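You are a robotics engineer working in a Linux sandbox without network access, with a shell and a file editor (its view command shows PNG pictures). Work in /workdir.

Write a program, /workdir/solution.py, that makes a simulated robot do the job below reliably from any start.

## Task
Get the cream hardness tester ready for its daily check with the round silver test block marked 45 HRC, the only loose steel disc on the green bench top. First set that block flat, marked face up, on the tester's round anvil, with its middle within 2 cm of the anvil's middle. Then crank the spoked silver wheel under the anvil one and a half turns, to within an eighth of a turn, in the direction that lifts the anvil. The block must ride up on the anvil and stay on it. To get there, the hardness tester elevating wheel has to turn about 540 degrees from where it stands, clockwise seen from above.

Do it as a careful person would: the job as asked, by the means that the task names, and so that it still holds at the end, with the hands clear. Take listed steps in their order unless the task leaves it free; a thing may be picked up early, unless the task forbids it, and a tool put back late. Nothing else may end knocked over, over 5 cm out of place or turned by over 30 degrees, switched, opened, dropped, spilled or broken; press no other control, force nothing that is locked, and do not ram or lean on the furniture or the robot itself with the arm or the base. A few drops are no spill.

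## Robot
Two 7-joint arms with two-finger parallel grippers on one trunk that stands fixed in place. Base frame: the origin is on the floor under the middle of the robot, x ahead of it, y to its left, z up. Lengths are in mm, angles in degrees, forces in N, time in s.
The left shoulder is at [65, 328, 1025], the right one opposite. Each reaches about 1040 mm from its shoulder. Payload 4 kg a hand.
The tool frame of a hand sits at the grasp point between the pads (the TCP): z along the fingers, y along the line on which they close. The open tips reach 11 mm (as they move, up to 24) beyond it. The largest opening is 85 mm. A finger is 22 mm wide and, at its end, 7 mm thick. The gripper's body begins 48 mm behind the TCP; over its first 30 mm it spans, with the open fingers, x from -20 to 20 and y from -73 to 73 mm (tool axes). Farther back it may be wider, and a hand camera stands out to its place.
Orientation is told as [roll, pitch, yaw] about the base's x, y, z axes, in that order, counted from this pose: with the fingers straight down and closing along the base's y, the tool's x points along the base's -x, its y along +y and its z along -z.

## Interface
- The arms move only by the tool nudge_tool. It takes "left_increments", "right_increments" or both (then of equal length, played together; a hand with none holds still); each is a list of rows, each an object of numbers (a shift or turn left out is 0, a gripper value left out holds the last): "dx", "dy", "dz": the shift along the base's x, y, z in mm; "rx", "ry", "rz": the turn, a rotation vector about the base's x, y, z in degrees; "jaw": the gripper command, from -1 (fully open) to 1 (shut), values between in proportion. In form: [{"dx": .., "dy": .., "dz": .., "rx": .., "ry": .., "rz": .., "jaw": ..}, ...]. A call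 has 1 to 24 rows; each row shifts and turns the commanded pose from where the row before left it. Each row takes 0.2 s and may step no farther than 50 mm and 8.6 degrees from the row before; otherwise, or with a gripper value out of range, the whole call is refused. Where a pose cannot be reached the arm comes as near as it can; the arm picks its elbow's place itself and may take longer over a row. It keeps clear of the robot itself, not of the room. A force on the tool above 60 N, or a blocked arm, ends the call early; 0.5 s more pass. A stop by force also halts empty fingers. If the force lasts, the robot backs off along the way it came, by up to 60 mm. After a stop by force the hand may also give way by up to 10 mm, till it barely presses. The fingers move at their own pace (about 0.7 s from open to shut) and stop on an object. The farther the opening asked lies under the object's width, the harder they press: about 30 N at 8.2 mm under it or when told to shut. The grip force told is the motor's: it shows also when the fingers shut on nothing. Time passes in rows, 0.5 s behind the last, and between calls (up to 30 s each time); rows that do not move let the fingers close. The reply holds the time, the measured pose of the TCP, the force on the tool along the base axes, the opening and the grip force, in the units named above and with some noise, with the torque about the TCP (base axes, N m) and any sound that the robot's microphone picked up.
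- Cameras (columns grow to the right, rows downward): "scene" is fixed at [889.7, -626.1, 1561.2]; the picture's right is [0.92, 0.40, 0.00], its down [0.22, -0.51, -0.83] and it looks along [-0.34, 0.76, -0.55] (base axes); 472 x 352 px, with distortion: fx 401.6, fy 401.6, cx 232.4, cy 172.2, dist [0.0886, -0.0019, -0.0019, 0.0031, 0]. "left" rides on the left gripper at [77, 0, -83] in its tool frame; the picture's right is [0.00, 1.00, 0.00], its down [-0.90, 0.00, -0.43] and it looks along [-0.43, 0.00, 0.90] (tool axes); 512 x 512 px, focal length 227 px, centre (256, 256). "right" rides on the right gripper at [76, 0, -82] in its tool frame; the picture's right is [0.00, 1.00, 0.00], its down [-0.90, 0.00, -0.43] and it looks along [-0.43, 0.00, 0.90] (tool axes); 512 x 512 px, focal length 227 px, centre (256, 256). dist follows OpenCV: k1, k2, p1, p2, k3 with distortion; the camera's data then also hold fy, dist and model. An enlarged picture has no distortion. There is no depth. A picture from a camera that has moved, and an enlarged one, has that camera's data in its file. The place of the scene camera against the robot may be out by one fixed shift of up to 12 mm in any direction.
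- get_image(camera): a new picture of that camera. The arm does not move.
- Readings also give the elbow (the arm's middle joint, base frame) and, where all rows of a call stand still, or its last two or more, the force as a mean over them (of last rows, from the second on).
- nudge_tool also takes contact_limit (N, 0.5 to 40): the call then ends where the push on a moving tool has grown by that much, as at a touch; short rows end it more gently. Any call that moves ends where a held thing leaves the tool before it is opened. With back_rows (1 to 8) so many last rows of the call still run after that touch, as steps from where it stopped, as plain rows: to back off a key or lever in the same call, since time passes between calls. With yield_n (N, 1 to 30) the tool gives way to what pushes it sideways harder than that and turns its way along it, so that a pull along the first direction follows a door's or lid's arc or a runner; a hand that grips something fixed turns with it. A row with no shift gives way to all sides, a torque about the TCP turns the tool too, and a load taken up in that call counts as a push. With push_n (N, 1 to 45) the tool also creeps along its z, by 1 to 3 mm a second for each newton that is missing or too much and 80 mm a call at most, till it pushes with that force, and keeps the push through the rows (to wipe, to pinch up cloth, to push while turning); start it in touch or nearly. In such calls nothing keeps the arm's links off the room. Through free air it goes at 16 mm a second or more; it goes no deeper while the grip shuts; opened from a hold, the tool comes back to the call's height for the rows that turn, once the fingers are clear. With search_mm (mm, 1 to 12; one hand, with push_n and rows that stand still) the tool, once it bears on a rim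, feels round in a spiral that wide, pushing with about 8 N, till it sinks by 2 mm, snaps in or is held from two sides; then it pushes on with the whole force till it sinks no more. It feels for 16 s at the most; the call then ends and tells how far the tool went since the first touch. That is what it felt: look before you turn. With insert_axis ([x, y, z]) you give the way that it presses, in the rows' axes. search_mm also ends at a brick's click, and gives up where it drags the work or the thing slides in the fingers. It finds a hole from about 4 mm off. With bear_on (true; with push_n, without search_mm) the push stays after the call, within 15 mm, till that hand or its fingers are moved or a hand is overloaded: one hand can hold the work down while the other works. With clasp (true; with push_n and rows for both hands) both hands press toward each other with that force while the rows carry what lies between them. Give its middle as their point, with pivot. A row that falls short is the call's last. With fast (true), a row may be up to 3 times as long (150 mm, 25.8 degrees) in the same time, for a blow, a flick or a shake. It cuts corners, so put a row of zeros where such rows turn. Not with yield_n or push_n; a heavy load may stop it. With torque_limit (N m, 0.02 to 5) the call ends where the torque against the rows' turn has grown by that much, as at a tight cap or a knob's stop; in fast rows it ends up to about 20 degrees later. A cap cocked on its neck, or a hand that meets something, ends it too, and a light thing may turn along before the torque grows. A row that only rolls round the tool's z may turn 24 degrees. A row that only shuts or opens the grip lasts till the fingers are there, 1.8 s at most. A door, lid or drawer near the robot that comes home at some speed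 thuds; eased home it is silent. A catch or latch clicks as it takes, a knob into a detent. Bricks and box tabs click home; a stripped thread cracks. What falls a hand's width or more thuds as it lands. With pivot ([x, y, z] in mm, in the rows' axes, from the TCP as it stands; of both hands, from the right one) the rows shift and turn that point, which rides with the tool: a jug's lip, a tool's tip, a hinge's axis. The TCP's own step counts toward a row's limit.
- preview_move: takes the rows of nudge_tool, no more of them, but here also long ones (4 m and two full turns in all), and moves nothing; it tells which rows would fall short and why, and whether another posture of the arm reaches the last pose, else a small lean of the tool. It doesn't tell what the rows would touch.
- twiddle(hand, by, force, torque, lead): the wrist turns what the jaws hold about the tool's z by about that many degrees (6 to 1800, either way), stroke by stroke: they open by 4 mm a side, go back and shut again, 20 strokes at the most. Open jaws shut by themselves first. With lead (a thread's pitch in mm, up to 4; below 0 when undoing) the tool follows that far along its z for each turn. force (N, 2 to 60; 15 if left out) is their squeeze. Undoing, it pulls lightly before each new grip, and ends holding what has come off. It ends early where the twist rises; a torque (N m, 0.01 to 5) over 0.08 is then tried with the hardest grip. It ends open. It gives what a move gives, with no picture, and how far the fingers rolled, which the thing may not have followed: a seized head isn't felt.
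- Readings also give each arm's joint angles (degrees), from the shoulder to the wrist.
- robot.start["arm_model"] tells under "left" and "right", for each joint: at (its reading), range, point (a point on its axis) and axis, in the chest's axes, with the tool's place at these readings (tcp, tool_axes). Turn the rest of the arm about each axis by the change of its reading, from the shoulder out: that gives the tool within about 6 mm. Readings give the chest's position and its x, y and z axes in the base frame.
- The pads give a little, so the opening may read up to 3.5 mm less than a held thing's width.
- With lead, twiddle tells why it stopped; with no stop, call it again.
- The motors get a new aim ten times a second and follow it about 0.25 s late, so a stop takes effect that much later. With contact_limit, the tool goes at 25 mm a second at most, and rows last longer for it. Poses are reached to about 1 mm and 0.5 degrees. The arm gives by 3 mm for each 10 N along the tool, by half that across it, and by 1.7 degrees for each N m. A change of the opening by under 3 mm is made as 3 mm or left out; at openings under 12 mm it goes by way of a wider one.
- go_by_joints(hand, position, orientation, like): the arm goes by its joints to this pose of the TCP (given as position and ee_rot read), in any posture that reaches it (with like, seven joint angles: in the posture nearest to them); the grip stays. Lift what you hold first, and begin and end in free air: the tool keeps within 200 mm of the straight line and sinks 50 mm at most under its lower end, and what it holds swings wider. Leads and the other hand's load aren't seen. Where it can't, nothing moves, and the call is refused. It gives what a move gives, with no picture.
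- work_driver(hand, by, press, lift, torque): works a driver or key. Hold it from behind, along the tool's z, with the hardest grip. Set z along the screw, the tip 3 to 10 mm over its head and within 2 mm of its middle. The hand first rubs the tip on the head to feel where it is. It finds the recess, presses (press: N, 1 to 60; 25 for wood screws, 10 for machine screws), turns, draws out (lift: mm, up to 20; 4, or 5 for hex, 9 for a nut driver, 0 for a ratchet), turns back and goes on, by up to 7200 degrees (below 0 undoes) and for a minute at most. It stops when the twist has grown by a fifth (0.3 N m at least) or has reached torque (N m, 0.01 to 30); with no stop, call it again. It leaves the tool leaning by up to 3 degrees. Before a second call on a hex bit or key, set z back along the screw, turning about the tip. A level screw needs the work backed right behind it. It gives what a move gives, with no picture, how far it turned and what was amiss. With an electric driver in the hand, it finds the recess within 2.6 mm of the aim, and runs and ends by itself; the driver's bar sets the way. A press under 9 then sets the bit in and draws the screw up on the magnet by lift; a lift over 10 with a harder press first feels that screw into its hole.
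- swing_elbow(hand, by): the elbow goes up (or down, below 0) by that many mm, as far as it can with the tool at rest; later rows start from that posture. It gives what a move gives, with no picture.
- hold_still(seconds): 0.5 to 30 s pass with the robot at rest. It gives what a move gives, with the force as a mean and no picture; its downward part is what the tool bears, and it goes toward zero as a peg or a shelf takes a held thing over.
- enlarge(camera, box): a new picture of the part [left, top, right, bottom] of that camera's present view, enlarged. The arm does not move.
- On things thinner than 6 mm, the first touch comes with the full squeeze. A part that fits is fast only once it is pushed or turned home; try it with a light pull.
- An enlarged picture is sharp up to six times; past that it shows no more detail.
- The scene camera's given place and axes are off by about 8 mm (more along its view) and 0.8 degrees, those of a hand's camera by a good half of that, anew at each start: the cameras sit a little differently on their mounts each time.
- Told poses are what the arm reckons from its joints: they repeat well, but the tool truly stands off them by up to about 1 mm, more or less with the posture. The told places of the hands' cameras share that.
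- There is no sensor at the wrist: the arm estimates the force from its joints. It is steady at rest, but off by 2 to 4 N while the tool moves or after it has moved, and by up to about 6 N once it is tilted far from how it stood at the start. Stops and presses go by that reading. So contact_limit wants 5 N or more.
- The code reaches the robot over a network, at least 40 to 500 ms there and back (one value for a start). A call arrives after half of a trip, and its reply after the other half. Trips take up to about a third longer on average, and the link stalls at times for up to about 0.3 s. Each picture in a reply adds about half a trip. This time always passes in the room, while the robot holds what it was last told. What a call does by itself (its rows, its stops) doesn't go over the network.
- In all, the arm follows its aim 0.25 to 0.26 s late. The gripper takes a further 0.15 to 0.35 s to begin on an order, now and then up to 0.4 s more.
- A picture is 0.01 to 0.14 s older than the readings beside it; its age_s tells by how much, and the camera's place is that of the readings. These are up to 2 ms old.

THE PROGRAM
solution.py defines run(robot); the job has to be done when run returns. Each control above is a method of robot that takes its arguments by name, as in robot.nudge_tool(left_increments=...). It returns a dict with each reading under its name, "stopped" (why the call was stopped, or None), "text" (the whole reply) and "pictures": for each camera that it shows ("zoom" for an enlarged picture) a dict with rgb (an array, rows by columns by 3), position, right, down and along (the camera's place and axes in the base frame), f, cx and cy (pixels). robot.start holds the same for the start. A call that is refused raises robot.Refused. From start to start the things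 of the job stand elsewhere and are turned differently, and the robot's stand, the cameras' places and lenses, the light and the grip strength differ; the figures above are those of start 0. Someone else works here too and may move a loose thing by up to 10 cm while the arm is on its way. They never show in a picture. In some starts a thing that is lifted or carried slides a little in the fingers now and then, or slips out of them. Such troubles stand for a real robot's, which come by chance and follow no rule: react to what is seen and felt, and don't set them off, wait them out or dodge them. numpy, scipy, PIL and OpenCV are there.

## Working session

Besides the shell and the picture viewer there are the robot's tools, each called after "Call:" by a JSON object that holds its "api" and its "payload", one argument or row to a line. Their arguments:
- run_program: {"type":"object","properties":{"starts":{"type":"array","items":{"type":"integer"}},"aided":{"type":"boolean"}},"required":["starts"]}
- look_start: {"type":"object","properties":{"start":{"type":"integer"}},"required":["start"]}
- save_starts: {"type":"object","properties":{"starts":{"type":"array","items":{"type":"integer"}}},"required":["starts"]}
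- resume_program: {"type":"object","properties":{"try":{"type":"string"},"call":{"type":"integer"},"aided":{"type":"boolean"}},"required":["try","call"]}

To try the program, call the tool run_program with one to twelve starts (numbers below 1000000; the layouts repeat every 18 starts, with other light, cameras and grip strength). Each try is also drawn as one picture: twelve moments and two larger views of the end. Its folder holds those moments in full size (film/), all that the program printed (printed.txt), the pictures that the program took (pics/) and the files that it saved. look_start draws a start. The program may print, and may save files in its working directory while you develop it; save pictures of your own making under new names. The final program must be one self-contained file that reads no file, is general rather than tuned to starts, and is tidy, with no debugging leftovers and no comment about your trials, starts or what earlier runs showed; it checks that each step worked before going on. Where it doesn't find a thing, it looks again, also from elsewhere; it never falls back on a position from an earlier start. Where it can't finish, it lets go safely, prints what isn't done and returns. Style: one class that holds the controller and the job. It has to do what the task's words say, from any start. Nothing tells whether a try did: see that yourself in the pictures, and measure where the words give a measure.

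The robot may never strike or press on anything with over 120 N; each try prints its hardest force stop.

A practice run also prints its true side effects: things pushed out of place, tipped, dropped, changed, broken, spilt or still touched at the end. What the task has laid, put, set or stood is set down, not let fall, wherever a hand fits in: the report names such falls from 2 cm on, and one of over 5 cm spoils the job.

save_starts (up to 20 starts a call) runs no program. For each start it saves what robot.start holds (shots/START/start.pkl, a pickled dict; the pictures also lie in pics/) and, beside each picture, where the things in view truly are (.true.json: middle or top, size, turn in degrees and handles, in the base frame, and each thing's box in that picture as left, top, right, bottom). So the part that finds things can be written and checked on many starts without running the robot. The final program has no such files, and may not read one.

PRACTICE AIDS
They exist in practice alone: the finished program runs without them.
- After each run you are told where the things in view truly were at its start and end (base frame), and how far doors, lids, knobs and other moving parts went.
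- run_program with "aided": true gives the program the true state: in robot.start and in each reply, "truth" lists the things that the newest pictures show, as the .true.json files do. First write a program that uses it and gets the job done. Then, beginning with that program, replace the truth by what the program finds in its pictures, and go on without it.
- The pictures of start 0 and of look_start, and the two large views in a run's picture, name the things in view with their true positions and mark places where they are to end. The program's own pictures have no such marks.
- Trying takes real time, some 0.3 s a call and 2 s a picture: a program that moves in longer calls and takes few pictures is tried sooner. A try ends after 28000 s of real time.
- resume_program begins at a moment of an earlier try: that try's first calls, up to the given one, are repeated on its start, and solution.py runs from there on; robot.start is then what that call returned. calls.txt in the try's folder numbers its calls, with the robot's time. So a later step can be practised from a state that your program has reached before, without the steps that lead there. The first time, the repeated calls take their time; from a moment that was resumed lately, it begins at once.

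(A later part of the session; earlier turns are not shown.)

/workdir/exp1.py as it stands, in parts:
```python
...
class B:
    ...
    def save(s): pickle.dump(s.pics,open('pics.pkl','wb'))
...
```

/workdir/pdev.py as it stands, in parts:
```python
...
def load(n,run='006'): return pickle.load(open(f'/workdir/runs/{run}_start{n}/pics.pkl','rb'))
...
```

View /workdir/view/m.png

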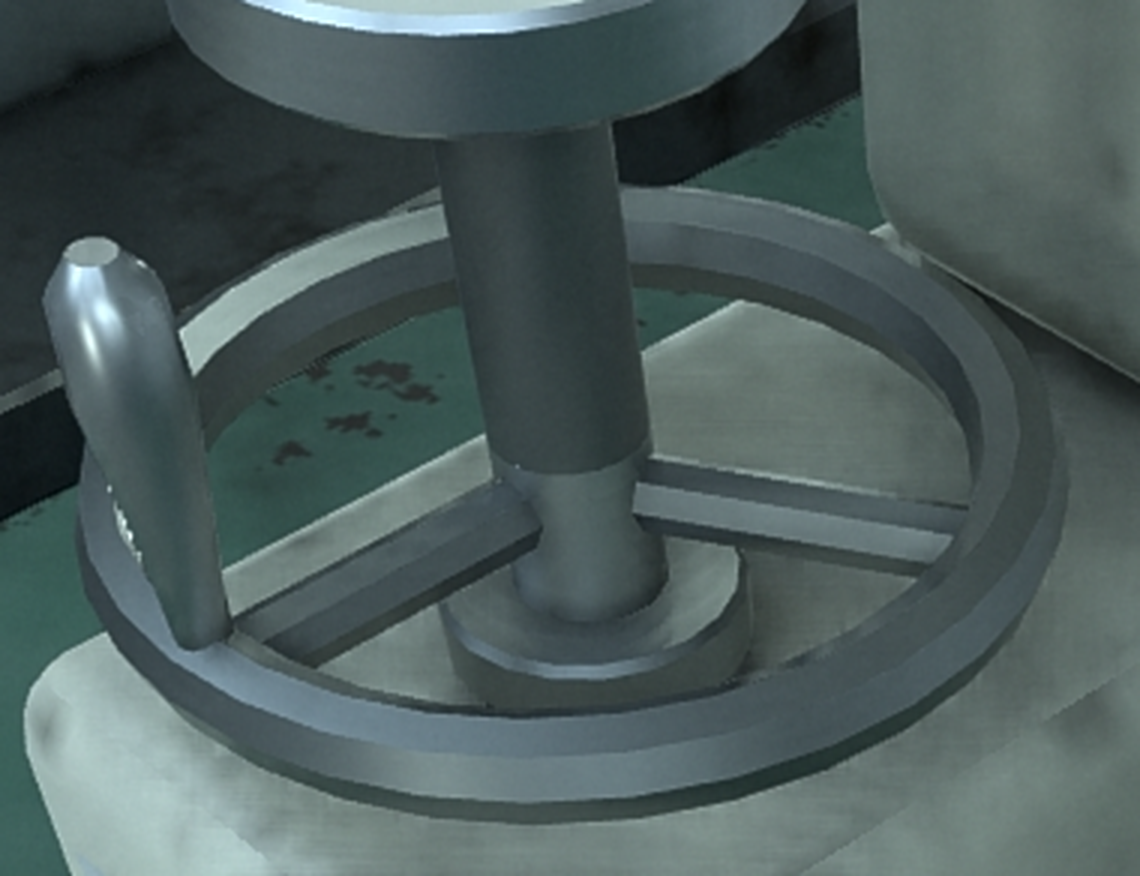

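```bash
cd /workdir && ls && cat lib.txt && cat exp1.py
```

```text
exp1.py
kin.py
lib.txt
mont.py
pdev.py
pdev2.py
pfit.py
pics
runs
shots
solution.py
start0
view
import numpy as np, pickle
from scipy.spatial.transform import Rotation as Rot
R0=np.diag([-1.,1.,-1.])
def aim(h,t,roll=0):
    h,t=np.radians([h,t])
    z=np.array([np.sin(t)*np.cos(h),np.sin(t)*np.sin(h),-np.cos(t)])
    x=np.array([np.cos(t)*np.cos(h),np.cos(t)*np.sin(h),np.sin(t)])
    return np.column_stack([x,np.cross(z,x),z])@Rot.from_euler('z',roll,degrees=True).as_matrix()
class B:
    def __init__(s,robot):
        s.r=robot; s.st=dict(robot.start); s.pics=[]
    def take(s,r):
        s.st.update({k:v for k,v in r.items() if k not in('pictures',)})
        if r['stopped']: print('STOPPED',r['stopped'])
        return r
    def pose(s,h):
        return np.array(s.st[h+'_position']), Rot.from_euler('xyz',s.st[h+'_ee_rot'],degrees=True).as_matrix()@R0
    def rows(s,h,rows,**k):
        for i in range(0,len(rows),24):
            r=s.take(s.r.nudge_tool(**{h+'_increments':rows[i:i+24]},**k))
            if r['stopped']: break
        return r
    def move(s,h,p=None,R=None,jaw=None,step=40,turn=8,**k):
        p0,Ra=s.pose(h)
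        d=np.zeros(3) if p is None else np.array(p,float)-p0
        w=np.zeros(3) if R is None else Rot.from_matrix(R@Ra.T).as_rotvec(degrees=True)
        n=int(max(1,np.ceil(np.linalg.norm(d)/step),np.ceil(np.linalg.norm(w)/turn)))
        row=dict(zip(['dx','dy','dz','rx','ry','rz'],map(float,np.r_[d,w]/n)))
        if jaw is not None: row['jaw']=jaw
        r=s.rows(h,[row]*n,**k)
        s.say(h)
        return r
    def say(s,h):
        print('%.1f'%s.st['time'],h,s.st[h+'_position'],s.st[h+'_ee_rot'],'F',s.st[h+'_ft_force'],'T',s.st[h+'_torque'],'gap',s.st[h+'_finger_gap'],s.st[h+'_grasp_force'],'J',s.st[h+'_joint angles'],'E',s.st[h+'_elbow'])
    def roll(s,h,by):
        p,R=s.pose(h); n=int(np.ceil(abs(by)/20)); w=R[:,2]*by/n
        s.rows(h,[dict(rx=float(w[0]),ry=float(w[1]),rz=float(w[2]))]*n); s.say(h)
    def pic(s,c,box=None,tag=''):
        r=s.r.get_image(camera=c) if box is None else s.r.enlarge(camera=c,box=[int(round(v)) for v in box])
        p=list(r['pictures'].values())[0]; p['cam']=c; p['tag']=tag; p['truth']=r.get('truth'); p['st']={k:v for k,v in s.st.items() if k.startswith(('left_','right_'))}
        s.pics.append(p); return p
    def save(s): pickle.dump(s.pics,open('pics.pkl','wb'))
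def proj(p,X):
    d=np.asarray(X,float)-p['position']
    z=d@p['along']; x=d@p['right']/z; y=d@p['down']/z
    if 'dist' in p:
        k1,k2,p1,p2,k3=p['dist']; r2=x*x+y*y; g=1+k1*r2+k2*r2**2+k3*r2**3
        x,y=x*g+2*p1*x*y+p2*(r2+2*x*x), y*g+p1*(r2+2*y*y)+2*p2*x*y
    return np.stack([p['cx']+p['f']*x,p['cy']+p.get('fy',p['f'])*y],-1)
def boxat(p,X,rad):
    u=proj(p,X); r=p['f']*rad/((np.asarray(X)-p['position'])@p['along']); H,W=p['rgb'].shape[:2]
    return [max(0,u[0]-r),max(0,u[1]-r),min(W,u[0]+r),min(H,u[1]+r)]
def euler(R): return [float(v) for v in Rot.from_matrix(R@R0.T).as_euler('xyz',degrees=True)]
from scipy.optimize import least_squares
def mfk(S,h,q):
    m=S['arm_model'][h]; R=np.eye(3); t=np.zeros(3)
    for a,p,ax,qq in zip(m['at'],m['point'],m['axis'],q):
        ax=np.array(ax)/np.linalg.norm(ax); p=np.array(p)
        Q=Rot.from_rotvec(ax*np.radians(qq-a)).as_matrix()
        t=t+R@(p-Q@p); R=R@Q
    return R@np.array(m['tcp'])+t+np.array(S['chest position']), R@np.array(m['tool_axes']).T
def mik(S,h,p,R,like):
    lo,hi=np.array(S['arm_model'][h]['range']).T; like=np.array(like,float)
    def f(q):
        a,b=mfk(S,h,q); return np.r_[a-p,Rot.from_matrix(b@R.T).as_rotvec()*300,0.01*(q-like)*[1,.3,2,.3,.3,.3,.3]]
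    r=least_squares(f,np.clip(like,lo+1,hi-1),bounds=(lo,hi)); return r.x
def gj(b,h,p,R,like):
    q=mik(b.r.start,h,np.array(p,float),R,like); print('like',q.round(1))
    b.take(b.r.go_by_joints(hand=h,position=[float(v) for v in p],orientation=euler(R),like=[float(v) for v in q])); b.say(h)
def truth(pics,name):
    for p in pics[::-1]:
        T=p.get('truth') or []
        if isinstance(T,dict): T=sum([v if isinstance(v,list) else v.get('things',[]) for v in T.values()],[])
        for t in T:
            if t['name']==name: return t
import numpy as np, pickle
from scipy.spatial.transform import Rotation as Rot
R0=np.diag([-1.,1.,-1.])
def aim(h,t,roll=0):
    h,t=np.radians([h,t])
    z=np.array([np.sin(t)*np.cos(h),np.sin(t)*np.sin(h),-np.cos(t)])
    x=np.array([np.cos(t)*np.cos(h),np.cos(t)*np.sin(h),np.sin(t)])
    return np.column_stack([x,np.cross(z,x),z])@Rot.from_euler('z',roll,degrees=True).as_matrix()
class B:
    def __init__(s,robot):
        s.r=robot; s.st=dict(robot.start); s.pics=[]
    def take(s,r):
        s.st.update({k:v for k,v in r.items() if k not in('pictures',)})
        if r['stopped']: print('STOPPED',r['stopped'])
        return r
    def pose(s,h):
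        return np.array(s.st[h+'_position']), Rot.from_euler('xyz',s.st[h+'_ee_rot'],degrees=True).as_matrix()@R0
    def rows(s,h,rows,**k):
        for i in range(0,len(rows),24):
            r=s.take(s.r.nudge_tool(**{h+'_increments':rows[i:i+24]},**k))
            if r['stopped']: break
        return r
    def move(s,h,p=None,R=None,jaw=None,step=40,turn=8,**k):
        p0,Ra=s.pose(h)
        d=np.zeros(3) if p is None else np.array(p,float)-p0
        w=np.zeros(3) if R is None else Rot.from_matrix(R@Ra.T).as_rotvec(degrees=True)
        n=int(max(1,np.ceil(np.linalg.norm(d)/step),np.ceil(np.linalg.norm(w)/turn)))
        row=dict(zip(['dx','dy','dz','rx','ry','rz'],map(float,np.r_[d,w]/n)))
        if jaw is not None: row['jaw']=jaw
        r=s.rows(h,[row]*n,**k)
        s.say(h)
        return r
    def say(s,h):
        print('%.1f'%s.st['time'],h,s.st[h+'_position'],s.st[h+'_ee_rot'],'F',s.st[h+'_ft_force'],'T',s.st[h+'_torque'],'gap',s.st[h+'_finger_gap'],s.st[h+'_grasp_force'],'J',s.st[h+'_joint angles'],'E',s.st[h+'_elbow'])
    def roll(s,h,by):
        p,R=s.pose(h); n=int(np.ceil(abs(by)/20)); w=R[:,2]*by/n
        s.rows(h,[dict(rx=float(w[0]),ry=float(w[1]),rz=float(w[2]))]*n); s.say(h)
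    def pic(s,c,box=None,tag=''):
        r=s.r.get_image(camera=c) if box is None else s.r.enlarge(camera=c,box=[int(round(v)) for v in box])
        p=list(r['pictures'].values())[0]; p['cam']=c; p['tag']=tag; p['truth']=r.get('truth'); p['st']={k:v for k,v in s.st.items() if k.startswith(('left_','right_'))}
        s.pics.append(p); return p
    def save(s): pickle.dump(s.pics,open('pics.pkl','wb'))
def proj(p,X):
    d=np.asarray(X,float)-p['position']
    z=d@p['along']; x=d@p['right']/z; y=d@p['down']/z
    if 'dist' in p:
        k1,k2,p1,p2,k3=p['dist']; r2=x*x+y*y; g=1+k1*r2+k2*r2**2+k3*r2**3
        x,y=x*g+2*p1*x*y+p2*(r2+2*x*x), y*g+p1*(r2+2*y*y)+2*p2*x*y
    return np.stack([p['cx']+p['f']*x,p['cy']+p.get('fy',p['f'])*y],-1)
def boxat(p,X,rad):
    u=proj(p,X); r=p['f']*rad/((np.asarray(X)-p['position'])@p['along']); H,W=p['rgb'].shape[:2]
    return [max(0,u[0]-r),max(0,u[1]-r),min(W,u[0]+r),min(H,u[1]+r)]
def euler(R): return [float(v) for v in Rot.from_matrix(R@R0.T).as_euler('xyz',degrees=True)]
from scipy.optimize import least_squares
def mfk(S,h,q):
    m=S['arm_model'][h]; R=np.eye(3); t=np.zeros(3)
    for a,p,ax,qq in zip(m['at'],m['point'],m['axis'],q):
        ax=np.array(ax)/np.linalg.norm(ax); p=np.array(p)
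        Q=Rot.from_rotvec(ax*np.radians(qq-a)).as_matrix()
        t=t+R@(p-Q@p); R=R@Q
    return R@np.array(m['tcp'])+t+np.array(S['chest position']), R@np.array(m['tool_axes']).T
def mik(S,h,p,R,like):
    lo,hi=np.array(S['arm_model'][h]['range']).T; like=np.array(like,float)
    def f(q):
        a,b=mfk(S,h,q); return np.r_[a-p,Rot.from_matrix(b@R.T).as_rotvec()*300,0.01*(q-like)*[1,.3,2,.3,.3,.3,.3]]
    r=least_squares(f,np.clip(like,lo+1,hi-1),bounds=(lo,hi)); return r.x
def gj(b,h,p,R,like):
    q=mik(b.r.start,h,np.array(p,float),R,like); print('like',q.round(1))
    b.take(b.r.go_by_joints(hand=h,position=[float(v) for v in p],orientation=euler(R),like=[float(v) for v in q])); b.say(h)
def truth(pics,name):
    for p in pics[::-1]:
        T=p.get('truth') or []
        if isinstance(T,dict): T=sum([v if isinstance(v,list) else v.get('things',[]) for v in T.values()],[])
        for t in T:
            if t['name']==name: return t
class Lost(Exception): pass
def run(robot):
    b=B(robot); b.say=lambda h:None
    try: job(b,robot,'left')
    finally: b.save()
def fwd(h): return np.array([np.cos(np.radians(h)),np.sin(np.radians(h)),0])
CAM=np.array([77,0,-83.])
def campose(b,h):
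    p,R=b.pose(h)
    return dict(position=p+R@CAM,right=R[:,1],down=R@[-.902,0,-.432],along=R@[-.432,0,.902],f=227.4,cx=256,cy=256,rgb=np.zeros((512,512)))
def zoom(b,h,X,rad,tag): return b.pic(h,boxat(campose(b,h),X,rad),tag=tag)
def job(b,robot,L):
    A=np.array(truth([robot.start],'hardness tester anvil')['top'])
    say=lambda: B.say(b,L)
    gj(b,'right',[560,-380,1240],aim(45,55),[20,20,0,100,90,80,-45]); B.say(b,'right')
    gj(b,L,[500,100,1200],aim(-10,60),[25,5,0,120,0,-30,0]); say()
    b.pic(L,tag='survey'); b.pic('right',tag='survey')
    zoom(b,'right',A-[0,0,50],150,'obs')
    for h,t,roll,dist,z in [(30,82,0,250,20),(0,75,90,170,60),(-30,82,0,250,20)]:
        b.move(L,A-dist*fwd(h)+[0,0,z],aim(h,t,roll)); say()
        zoom(b,L,A-[0,0,10],170,'cal')
    def blk(tag):
        t=truth(b.pics,'test block'); print(tag,'%.1f'%b.st['time'],t['centre'],t['yaw'],t['tilt'],'tcp',b.st['left_position'],b.st['left_finger_gap'],b.st['left_ft_force'],b.st['left_ee_rot']); return np.array(t['centre'])
    def mv(*a,**k):
        r=b.move(L,*a,**k)
        if r['stopped']: raise Lost()
    for attempt in range(4):
      try:
        b.pic('right',tag='find')
        K=blk('find')
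        h=np.degrees(np.arctan2(K[1]-328,K[0]-65))+15
        R=aim(h,68); fw=fwd(h); G=K+[0,0,4]
        b.move(L,G-110*fw+[0,0,100],R,jaw=-1)
        b.pic(L,tag='pre')
        K=blk('pre'); G=K+[0,0,4]
        b.move(L,G-75*fw+[0,0,20],R)
        zoom(b,L,K,70,'near')
        K=blk('near'); G=K+[0,0,4]
        b.move(L,G,R,step=15)
        b.rows(L,[{'jaw':1}])
        zoom(b,L,b.pose(L)[0],55,'held'); blk('held')
        mv(G+[0,0,30],R,step=10)
        h=-15; R=aim(h,68); fw=fwd(h)
        P=A+[0,0,22]
        mv((P-190*fw)*[1,1,0]+[0,0,G[2]+30],R,step=20)
        zoom(b,L,b.pose(L)[0],55,'low'); blk('low')
        mv(P-190*fw+[0,0,20],R,step=20)
        zoom(b,L,b.pose(L)[0],55,'high'); blk('high')
        mv(P-45*fw+[0,0,12],R,step=20)
        zoom(b,L,b.pose(L)[0],55,'edge'); blk('edge')
        r=b.rows(L,[{'dz':-1}]*24,contact_limit=6); say()
        z=b.pose(L)[0][2]
        mv((P-45*fw)*[1,1,0]+[0,0,z+4],R,step=5)
        mv(P*[1,1,0]+[0,0,z+4],R,step=8)
        zoom(b,L,b.pose(L)[0],55,'in'); zoom(b,'right',A+[-40,0,70],150,'side'); blk('in')
        r=b.rows(L,[{'dz':-.7}]*16,contact_limit=6); say()
        b.rows(L,[{'jaw':-1}])
        b.move(L,b.pose(L)[0]-60*fw+[0,0,3],R,step=15)
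        b.move(L,P-190*fw,R)
        zoom(b,L,A+[0,0,20],90,'placed'); blk('placed')
        break
      except Lost:
        b.pic('right',tag='lost'); blk('LOST')
        p,R=b.pose(L); b.move(L,p-80*fw,R,jaw=-1)
```

```bash
cd /workdir && cat pdev.py && cat pdev2.py && ls runs
```

```text
import numpy as np, cv2, pickle, time
from scipy.spatial.transform import Rotation as Rot
from scipy.optimize import least_squares
from scipy.ndimage import map_coordinates
np.set_printoptions(precision=1,suppress=True,linewidth=200)
def load(n,run='006'): return pickle.load(open(f'/workdir/runs/{run}_start{n}/pics.pkl','rb'))
def tr(p,name):
    for t in p.get('truth') or []:
        if t['name']==name and (name!='test block' or t['centre'][2]>800): return t
def project(v,X):
    d=np.asarray(X,float)-v['position']
    z=np.maximum(d@v['along'],1.0); x=d@v['right']/z; y=d@v['down']/z
    if 'dist' in v:
        x,y=np.clip(x,-2,2),np.clip(y,-2,2)
        k1,k2,p1,p2,k3=v['dist']; r2=x*x+y*y; g=1+k1*r2+k2*r2**2+k3*r2**3
        x,y=x*g+2*p1*x*y+p2*(r2+2*x*x), y*g+p1*(r2+2*y*y)+2*p2*x*y
    return np.stack([v['cx']+v['f']*x-.5,v['cy']+v.get('fy',v['f'])*y-.5],-1)
def flat(v,img,xs,ys,z,border=cv2.BORDER_REPLICATE):
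    X,Y=np.meshgrid(xs,ys,indexing='ij')
    uv=project(v,np.stack([X,Y,np.full_like(X,z)],-1)).astype(np.float32)
    h,w=img.shape[:2]
    ok=(uv[...,0]>1)&(uv[...,0]<w-2)&(uv[...,1]>1)&(uv[...,1]<h-2)
    return cv2.remap(img,uv[...,0],uv[...,1],cv2.INTER_LINEAR,borderMode=border),ok
def logim(v):
    if 'log' not in v: v['log']=cv2.GaussianBlur(np.log(v['rgb'].astype(np.float32)+12),(0,0),0.7)
    return v['log']
def ring_map(v,xs,ys,z,radii):
    step=xs[1]-xs[0]
    img,ok=flat(v,logim(v),xs,ys,z)
    gx=cv2.Sobel(img,-1,0,1)/8; gy=cv2.Sobel(img,-1,1,0)/8
    c=(gx*gx-gy*gy).sum(-1); s=(2*gx*gy).sum(-1); w=ok/((gx*gx+gy*gy).sum(-1)+3*0.02**2)
    n=int(max(radii)/step)+3; a=np.arange(-n,n+1)*step; X,Y=np.meshgrid(a,a,indexing='ij'); r=np.hypot(X,Y)+1e-6
    k=sum(np.exp(-.5*((r-q)/step/0.8)**2) for q in radii); k/=k.sum()
    f=lambda a,k: cv2.filter2D(a.astype(np.float32),-1,k.astype(np.float32),borderType=cv2.BORDER_CONSTANT)
    return f(c*w,k*(X*X-Y*Y)/r**2)+f(s*w,k*2*X*Y/r**2)
if __name__=='__main__':
    xs=np.arange(500,1300,3.); ys=np.arange(-500,600,3.)
    for n in range(12):
        P=load(n); S=pickle.load(open(f'shots/{n}/start.pkl','rb')); V=[P[0],P[1],S['pictures']['scene']]
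        t0=time.time(); M=[]; zs=np.arange(1000,1220,8.)
        for z in zs:
            M.append([cv2.dilate(ring_map(v,xs,ys,z,[61]),np.ones((3,3)))+cv2.dilate(ring_map(v,xs,ys,z-118,[91,110]),np.ones((3,3))) for v in V])
        M=np.array(M); A=np.array(tr(P[0],'hardness tester anvil')['top'])
        out=[]
        for sel in [[0],[1],[2],[0,1],[0,1,2]]:
            m=M[:,sel].mean(1); k,i,j=np.unravel_index(m.argmax(),m.shape)
            m2=m.copy(); m2[:,max(0,i-30):i+30,max(0,j-30):j+30]=0
            out.append('%s %.2f/%.2f'%(np.array([xs[i],ys[j],zs[k]])-A,m.max(),m2.max()))
        print(n,*out,'%.1fs'%(time.time()-t0))
from pdev import *
from PIL import Image
def circle(r,z,n=96):
    a=np.linspace(0,2*np.pi,n,endpoint=False); return np.stack([r*np.cos(a),r*np.sin(a),np.full(n,float(z))],-1)
def outline(v,c,profile,n):
    pts=np.concatenate([circle(r,z) for r,z in profile]); uv=project(v,pts+c)
    hull=cv2.convexHull(uv.astype(np.float32),returnPoints=False)[:,0]
    a,b=hull,np.roll(hull,-1); d=uv[b]-uv[a]; ln=np.linalg.norm(d,axis=1); end=np.cumsum(ln)
    s=(np.arange(n)+.5)/n*end[-1]; k=np.searchsorted(end,s); t=((end[k]-s)/ln[k])[:,None]
    return pts[a[k]]*t+pts[b[k]]*(1-t), d[k][:,::-1]*[1,-1]/ln[k][:,None]
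def sides(v,c,r,z0,z1,n):
    d=v['position'][:2]-c[:2]; a=np.arctan2(d[1],d[0]); h=np.arccos(min(1,r/np.linalg.norm(d))); P=[];N=[]
    for q in (a-h,a+h):
        p=np.stack([np.full(n,r*np.cos(q)),np.full(n,r*np.sin(q)),np.linspace(z0,z1,n)],-1); u=project(v,p+c); t=u[-1]-u[0]; t/=np.linalg.norm(t)
        nn=np.array([t[1],-t[0]]); nn*=np.sign(nn@(u[0]-project(v,c+[0,0,z0])))
        P.append(p); N.append(np.tile(nn,(n,1)))
    return np.concatenate(P),np.concatenate(N)
def grads(v):
    if 'g' not in v:
        im=cv2.GaussianBlur(np.log(v['rgb'].astype(np.float32)+12),(0,0),1.2)
        gx=cv2.Sobel(im,-1,1,0)/8; gy=cv2.Sobel(im,-1,0,1)/8
        v['g']=np.stack([(gx*gx).mean(-1),(gx*gy).mean(-1),(gy*gy).mean(-1)],-1)
    return v['g']
def strength(v,uv,N):
    g=grads(v); h,w=g.shape[:2]; i=np.rint(uv).astype(int)
    ok=(i[...,0]>=0)&(i[...,0]<w)&(i[...,1]>=0)&(i[...,1]<h)
    t=g[np.clip(i[...,1],0,h-1),np.clip(i[...,0],0,w-1)]
    tot=t[...,0]+t[...,2]; across=t[...,0]*N[...,0]**2+2*t[...,1]*N[...,0]*N[...,1]+t[...,2]*N[...,1]**2
    return ok*np.maximum(across-3*(tot-across),0)/(tot+0.012**2)
def tester(v,c):
    parts=[outline(v,c,ANVIL,70),outline(v,c,RIM,100),sides(v,c,17.5,-30,-85,8),sides(v,c,6,65,110,8),sides(v,c,22.5,122,160,6)]
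    return np.concatenate([p for p,_ in parts]),np.concatenate([n for _,n in parts]),np.concatenate([[i]*len(p) for i,(p,_) in enumerate(parts)])
def search(v,c,P,N,span,step):
    a=[np.arange(-s,s+1e-6,step) for s in np.broadcast_to(span,3)]; C=c+np.stack(np.meshgrid(*a),-1).reshape(-1,3)
    sc=strength(v,project(v,C[:,None]+P),N).mean(1); return C[sc.argmax()],sc.max()
def edges(v,c,P,N,reach):
    uv=project(v,P+c); px=v['f']/np.linalg.norm(c-v['position']); s=np.arange(-reach*px,reach*px+.01,.25)
    T=N[:,::-1]*[1,-1]; at=uv[:,None,None]+s[None,:,None,None]*N[:,None,None]+np.arange(-2,3)[None,None,:,None]*T[:,None,None]
    g=grads(v); t=np.stack([map_coordinates(g[...,k],[at[...,1],at[...,0]],order=1).mean(-1) for k in range(3)],-1)
    e=np.sqrt(np.maximum(0,t[...,0]*N[:,:1]**2+2*t[...,1]*N[:,:1]*N[:,1:]+t[...,2]*N[:,1:]**2))
    k=e.argmax(1); ok=(k>0)&(k<len(s)-1)&(e.max(1)>0.008)
    return uv+s[k][:,None]*N,ok
def shifted(v,x):
    A=np.column_stack([v['right'],v['down'],v['along']]); B=A@Rot.from_rotvec(x[3:6],degrees=True).as_matrix()
    return dict(v,position=v['position']+A@x[:3],right=B[:,0],down=B[:,1],along=B[:,2])
ANVIL=[(60.5,0),(62.5,-2),(62.5,-17),(60.5,-19)]
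RIM=[(105,-109.3),(110,-118),(105,-126.7)]
def bundle(V,c0,show=None):
    obs=[];loc=[]
    for v in V:
        P,N,_=tester(v,c0); c,s=search(v,c0,P,N,18,2); P,N,lab=tester(v,c); c,s=search(v,c,P,N,2,.5); loc.append((c,s))
        U,ok=edges(v,c,P,N,2.5); obs.append((v,P[ok],N[ok],U[ok],lab[ok],np.linalg.norm(c-v['position'])/v['f']))
    def res(x): return np.concatenate([((project(shifted(v,x[3:]),P+x[:3])-U)*N).sum(1)*k for v,P,N,U,_,k in obs])
    r=least_squares(lambda x: np.r_[res(x),x[3:6]/3*1.0,x[6:]/.3*1.0],np.r_[c0,np.zeros(6)],loss='soft_l1',f_scale=.5)
    e=res(r.x); lab=np.concatenate([o[4] for o in obs])
    if show:
        ims=[]
        for v,P,N,U,_,k in obs:
            im=cv2.resize(v['rgb'],None,fx=1,fy=1).copy()
            for u in project(shifted(v,r.x[3:]),P+r.x[:3]): cv2.circle(im,tuple(np.rint(u).astype(int)),1,(255,0,0),-1)
            ims.append(cv2.resize(im,(512,512)))
        Image.fromarray(np.hstack(ims)).save(show)
    return r.x,loc,[np.median(e[lab==i]) for i in range(5)],np.median(np.abs(e))
if __name__=='__main__':
    np.set_printoptions(precision=2)
    for n in range(12):
        P=load(n); A=np.array(tr(P[0],'hardness tester anvil')['top']); V=[p for p in P if p['tag']=='cal']; t0=time.time()
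        x,loc,med,mad=bundle(V,A+[7,-8,6],'view/m.png' if n==5 else None)
        print(n,'err',x[:3]-A,'cam',x[3:6],x[6:],'sc',np.array([s for _,s in loc]),'bias',np.array(med),'%.2f %.1fs'%(mad,time.time()-t0))
002_start12
003_start12
004_start12
005_start12
006_start0
006_start1
006_start10
006_start11
006_start2
006_start3
006_start4
006_start5
006_start6
006_start7
006_start8
006_start9
007_start4
007_start5
008_start3
008_start4
008_start5
```

View /workdir/start0/pics/000_scene.png

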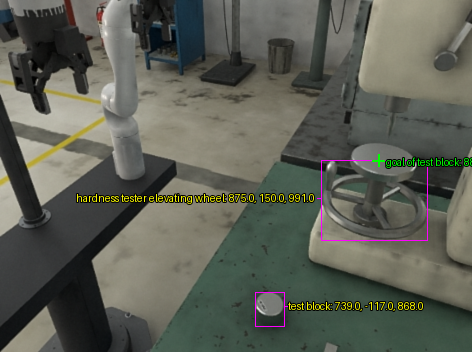

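```bash
cd /workdir && cat > dump.py <<'E'
import sys,pickle
from PIL import Image
import numpy as np
run,n=sys.argv[1],sys.argv[2]
P=pickle.load(open(f'runs/{run}_start{n}/pics.pkl','rb'))
ims=[Image.fromarray(p['rgb']).resize((400,400)) for p in P[:16]]
W=Image.new('RGB',(1600,1600))
for i,im in enumerate(ims): W.paste(im,(i%4*400,i//4*400))
W.save('view/m.png'); print([(p['cam'],p['tag'],p['rgb'].shape[:2]) for p in P])
E
python3 dump.py 006 2; cat pfit.py | head -60
```

```text
[('left', 'survey', (512, 512)), ('right', 'survey', (512, 512)), ('right', 'obs', (512, 512)), ('left', 'cal', (512, 512)), ('left', 'cal', (512, 512)), ('left', 'cal', (512, 512)), ('right', 'find', (512, 512)), ('left', 'pre', (512, 512)), ('left', 'near', (512, 512)), ('left', 'held', (512, 512)), ('left', 'low', (512, 512)), ('left', 'high', (512, 512)), ('left', 'edge', (512, 512)), ('left', 'in', (512, 512)), ('right', 'side', (512, 512)), ('left', 'placed', (512, 512))]
import pdev2
from pdev2 import *
np.set_printoptions(precision=2)
D=[]
for n in range(12):
    P=load(n); A=np.array(tr(P[0],'hardness tester anvil')['top']); V=[p for p in P if p['tag']=='cal']
    x,*_=bundle(V,A); D.append([A,V,x[3:]])
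def model(q):
    ra,ch,th,R,m,zr,rp,ri,rh=q
    return [(ra-ch,0),(ra,-ch),(ra,-th+ch),(ra-ch,-th)],[(R+m*np.cos(a),zr+m*np.sin(a)) for a in np.radians(ANG)],rp,ri,rh
def pts(v,c,q):
    a,r,rp,ri,rh=model(q)
    parts=[outline(v,c,a,70),outline(v,c,r,100),sides(v,c,rp,-30,-85,8),sides(v,c,ri,65,110,8),sides(v,c,rh,122,160,6)]
    return np.concatenate([p for p,_ in parts]),np.concatenate([n for _,n in parts])
for ANG in ([60,0,-60],[90,30,-30,-90],[90,45,0,-45,-90],[67.5,22.5,-22.5,-67.5]):
    q=np.array([62.5,2,19,100,10,-118,17.5,5.3,21.7]); X=[np.r_[0,0,0,d[2]] for d in D]
    for it in range(3):
        obs=[]
        for (A,V,_),x in zip(D,X):
            o=[]
            for v in V:
                w=shifted(v,x[3:]); grads(v); w['g']=v['g']; c=A+x[:3]; P,N=pts(w,c,q); U,ok=edges(w,c,P,N,2.5)
                J=[((project(w,pts(w,c,q+np.eye(9)[k]*.2)[0]+c)-project(w,P+c))*N).sum(1)/.2 for k in range(9)]
                Jx=[((project(shifted(v,x[3:]+np.eye(9)[k][3:]*.01),P+c+np.eye(9)[k][:3]*.01)-project(w,P+c))*N).sum(1)/.01 for k in range(9)]
                k=np.linalg.norm(c-v['position'])/v['f']
                o.append((((project(w,P+c)-U)*N).sum(1)[ok]*k,np.array(J).T[ok]*k,np.array(Jx).T[ok]*k))
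            obs.append([np.concatenate(z) for z in zip(*o)])
        rows=[];rhs=[];isobs=[]
        for i,(e,J,Jx) in enumerate(obs):
            M=np.zeros((len(e)+9,9+9*12)); M[:len(e),:9]=J; M[:len(e),9+9*i:18+9*i]=Jx
            W=np.array([3,3,3,.25,.25,.25,2,2,2]); M[len(e):,9+9*i:18+9*i]=np.diag(W); rows.append(M); rhs.append(np.r_[e,W*X[i]]); isobs+= [1]*len(e)+[0]*9
        M=np.vstack(rows); r=np.concatenate(rhs); isobs=np.array(isobs,bool); w=np.ones(len(r))
        for _ in range(10):
            d=np.linalg.lstsq(M*w[:,None],-r*w,rcond=None)[0]; e=r+M@d; w=np.where(isobs,1/np.sqrt(1+(e/.5)**2),1)
        q=q+d[:9]; X=[x+d[9+9*i:18+9*i] for i,x in enumerate(X)]
    print(ANG,q,'mad %.3f'%np.median(np.abs(e[isobs])),'cam mean',np.mean(X,0)[3:],'sd',np.std(X,0))
```

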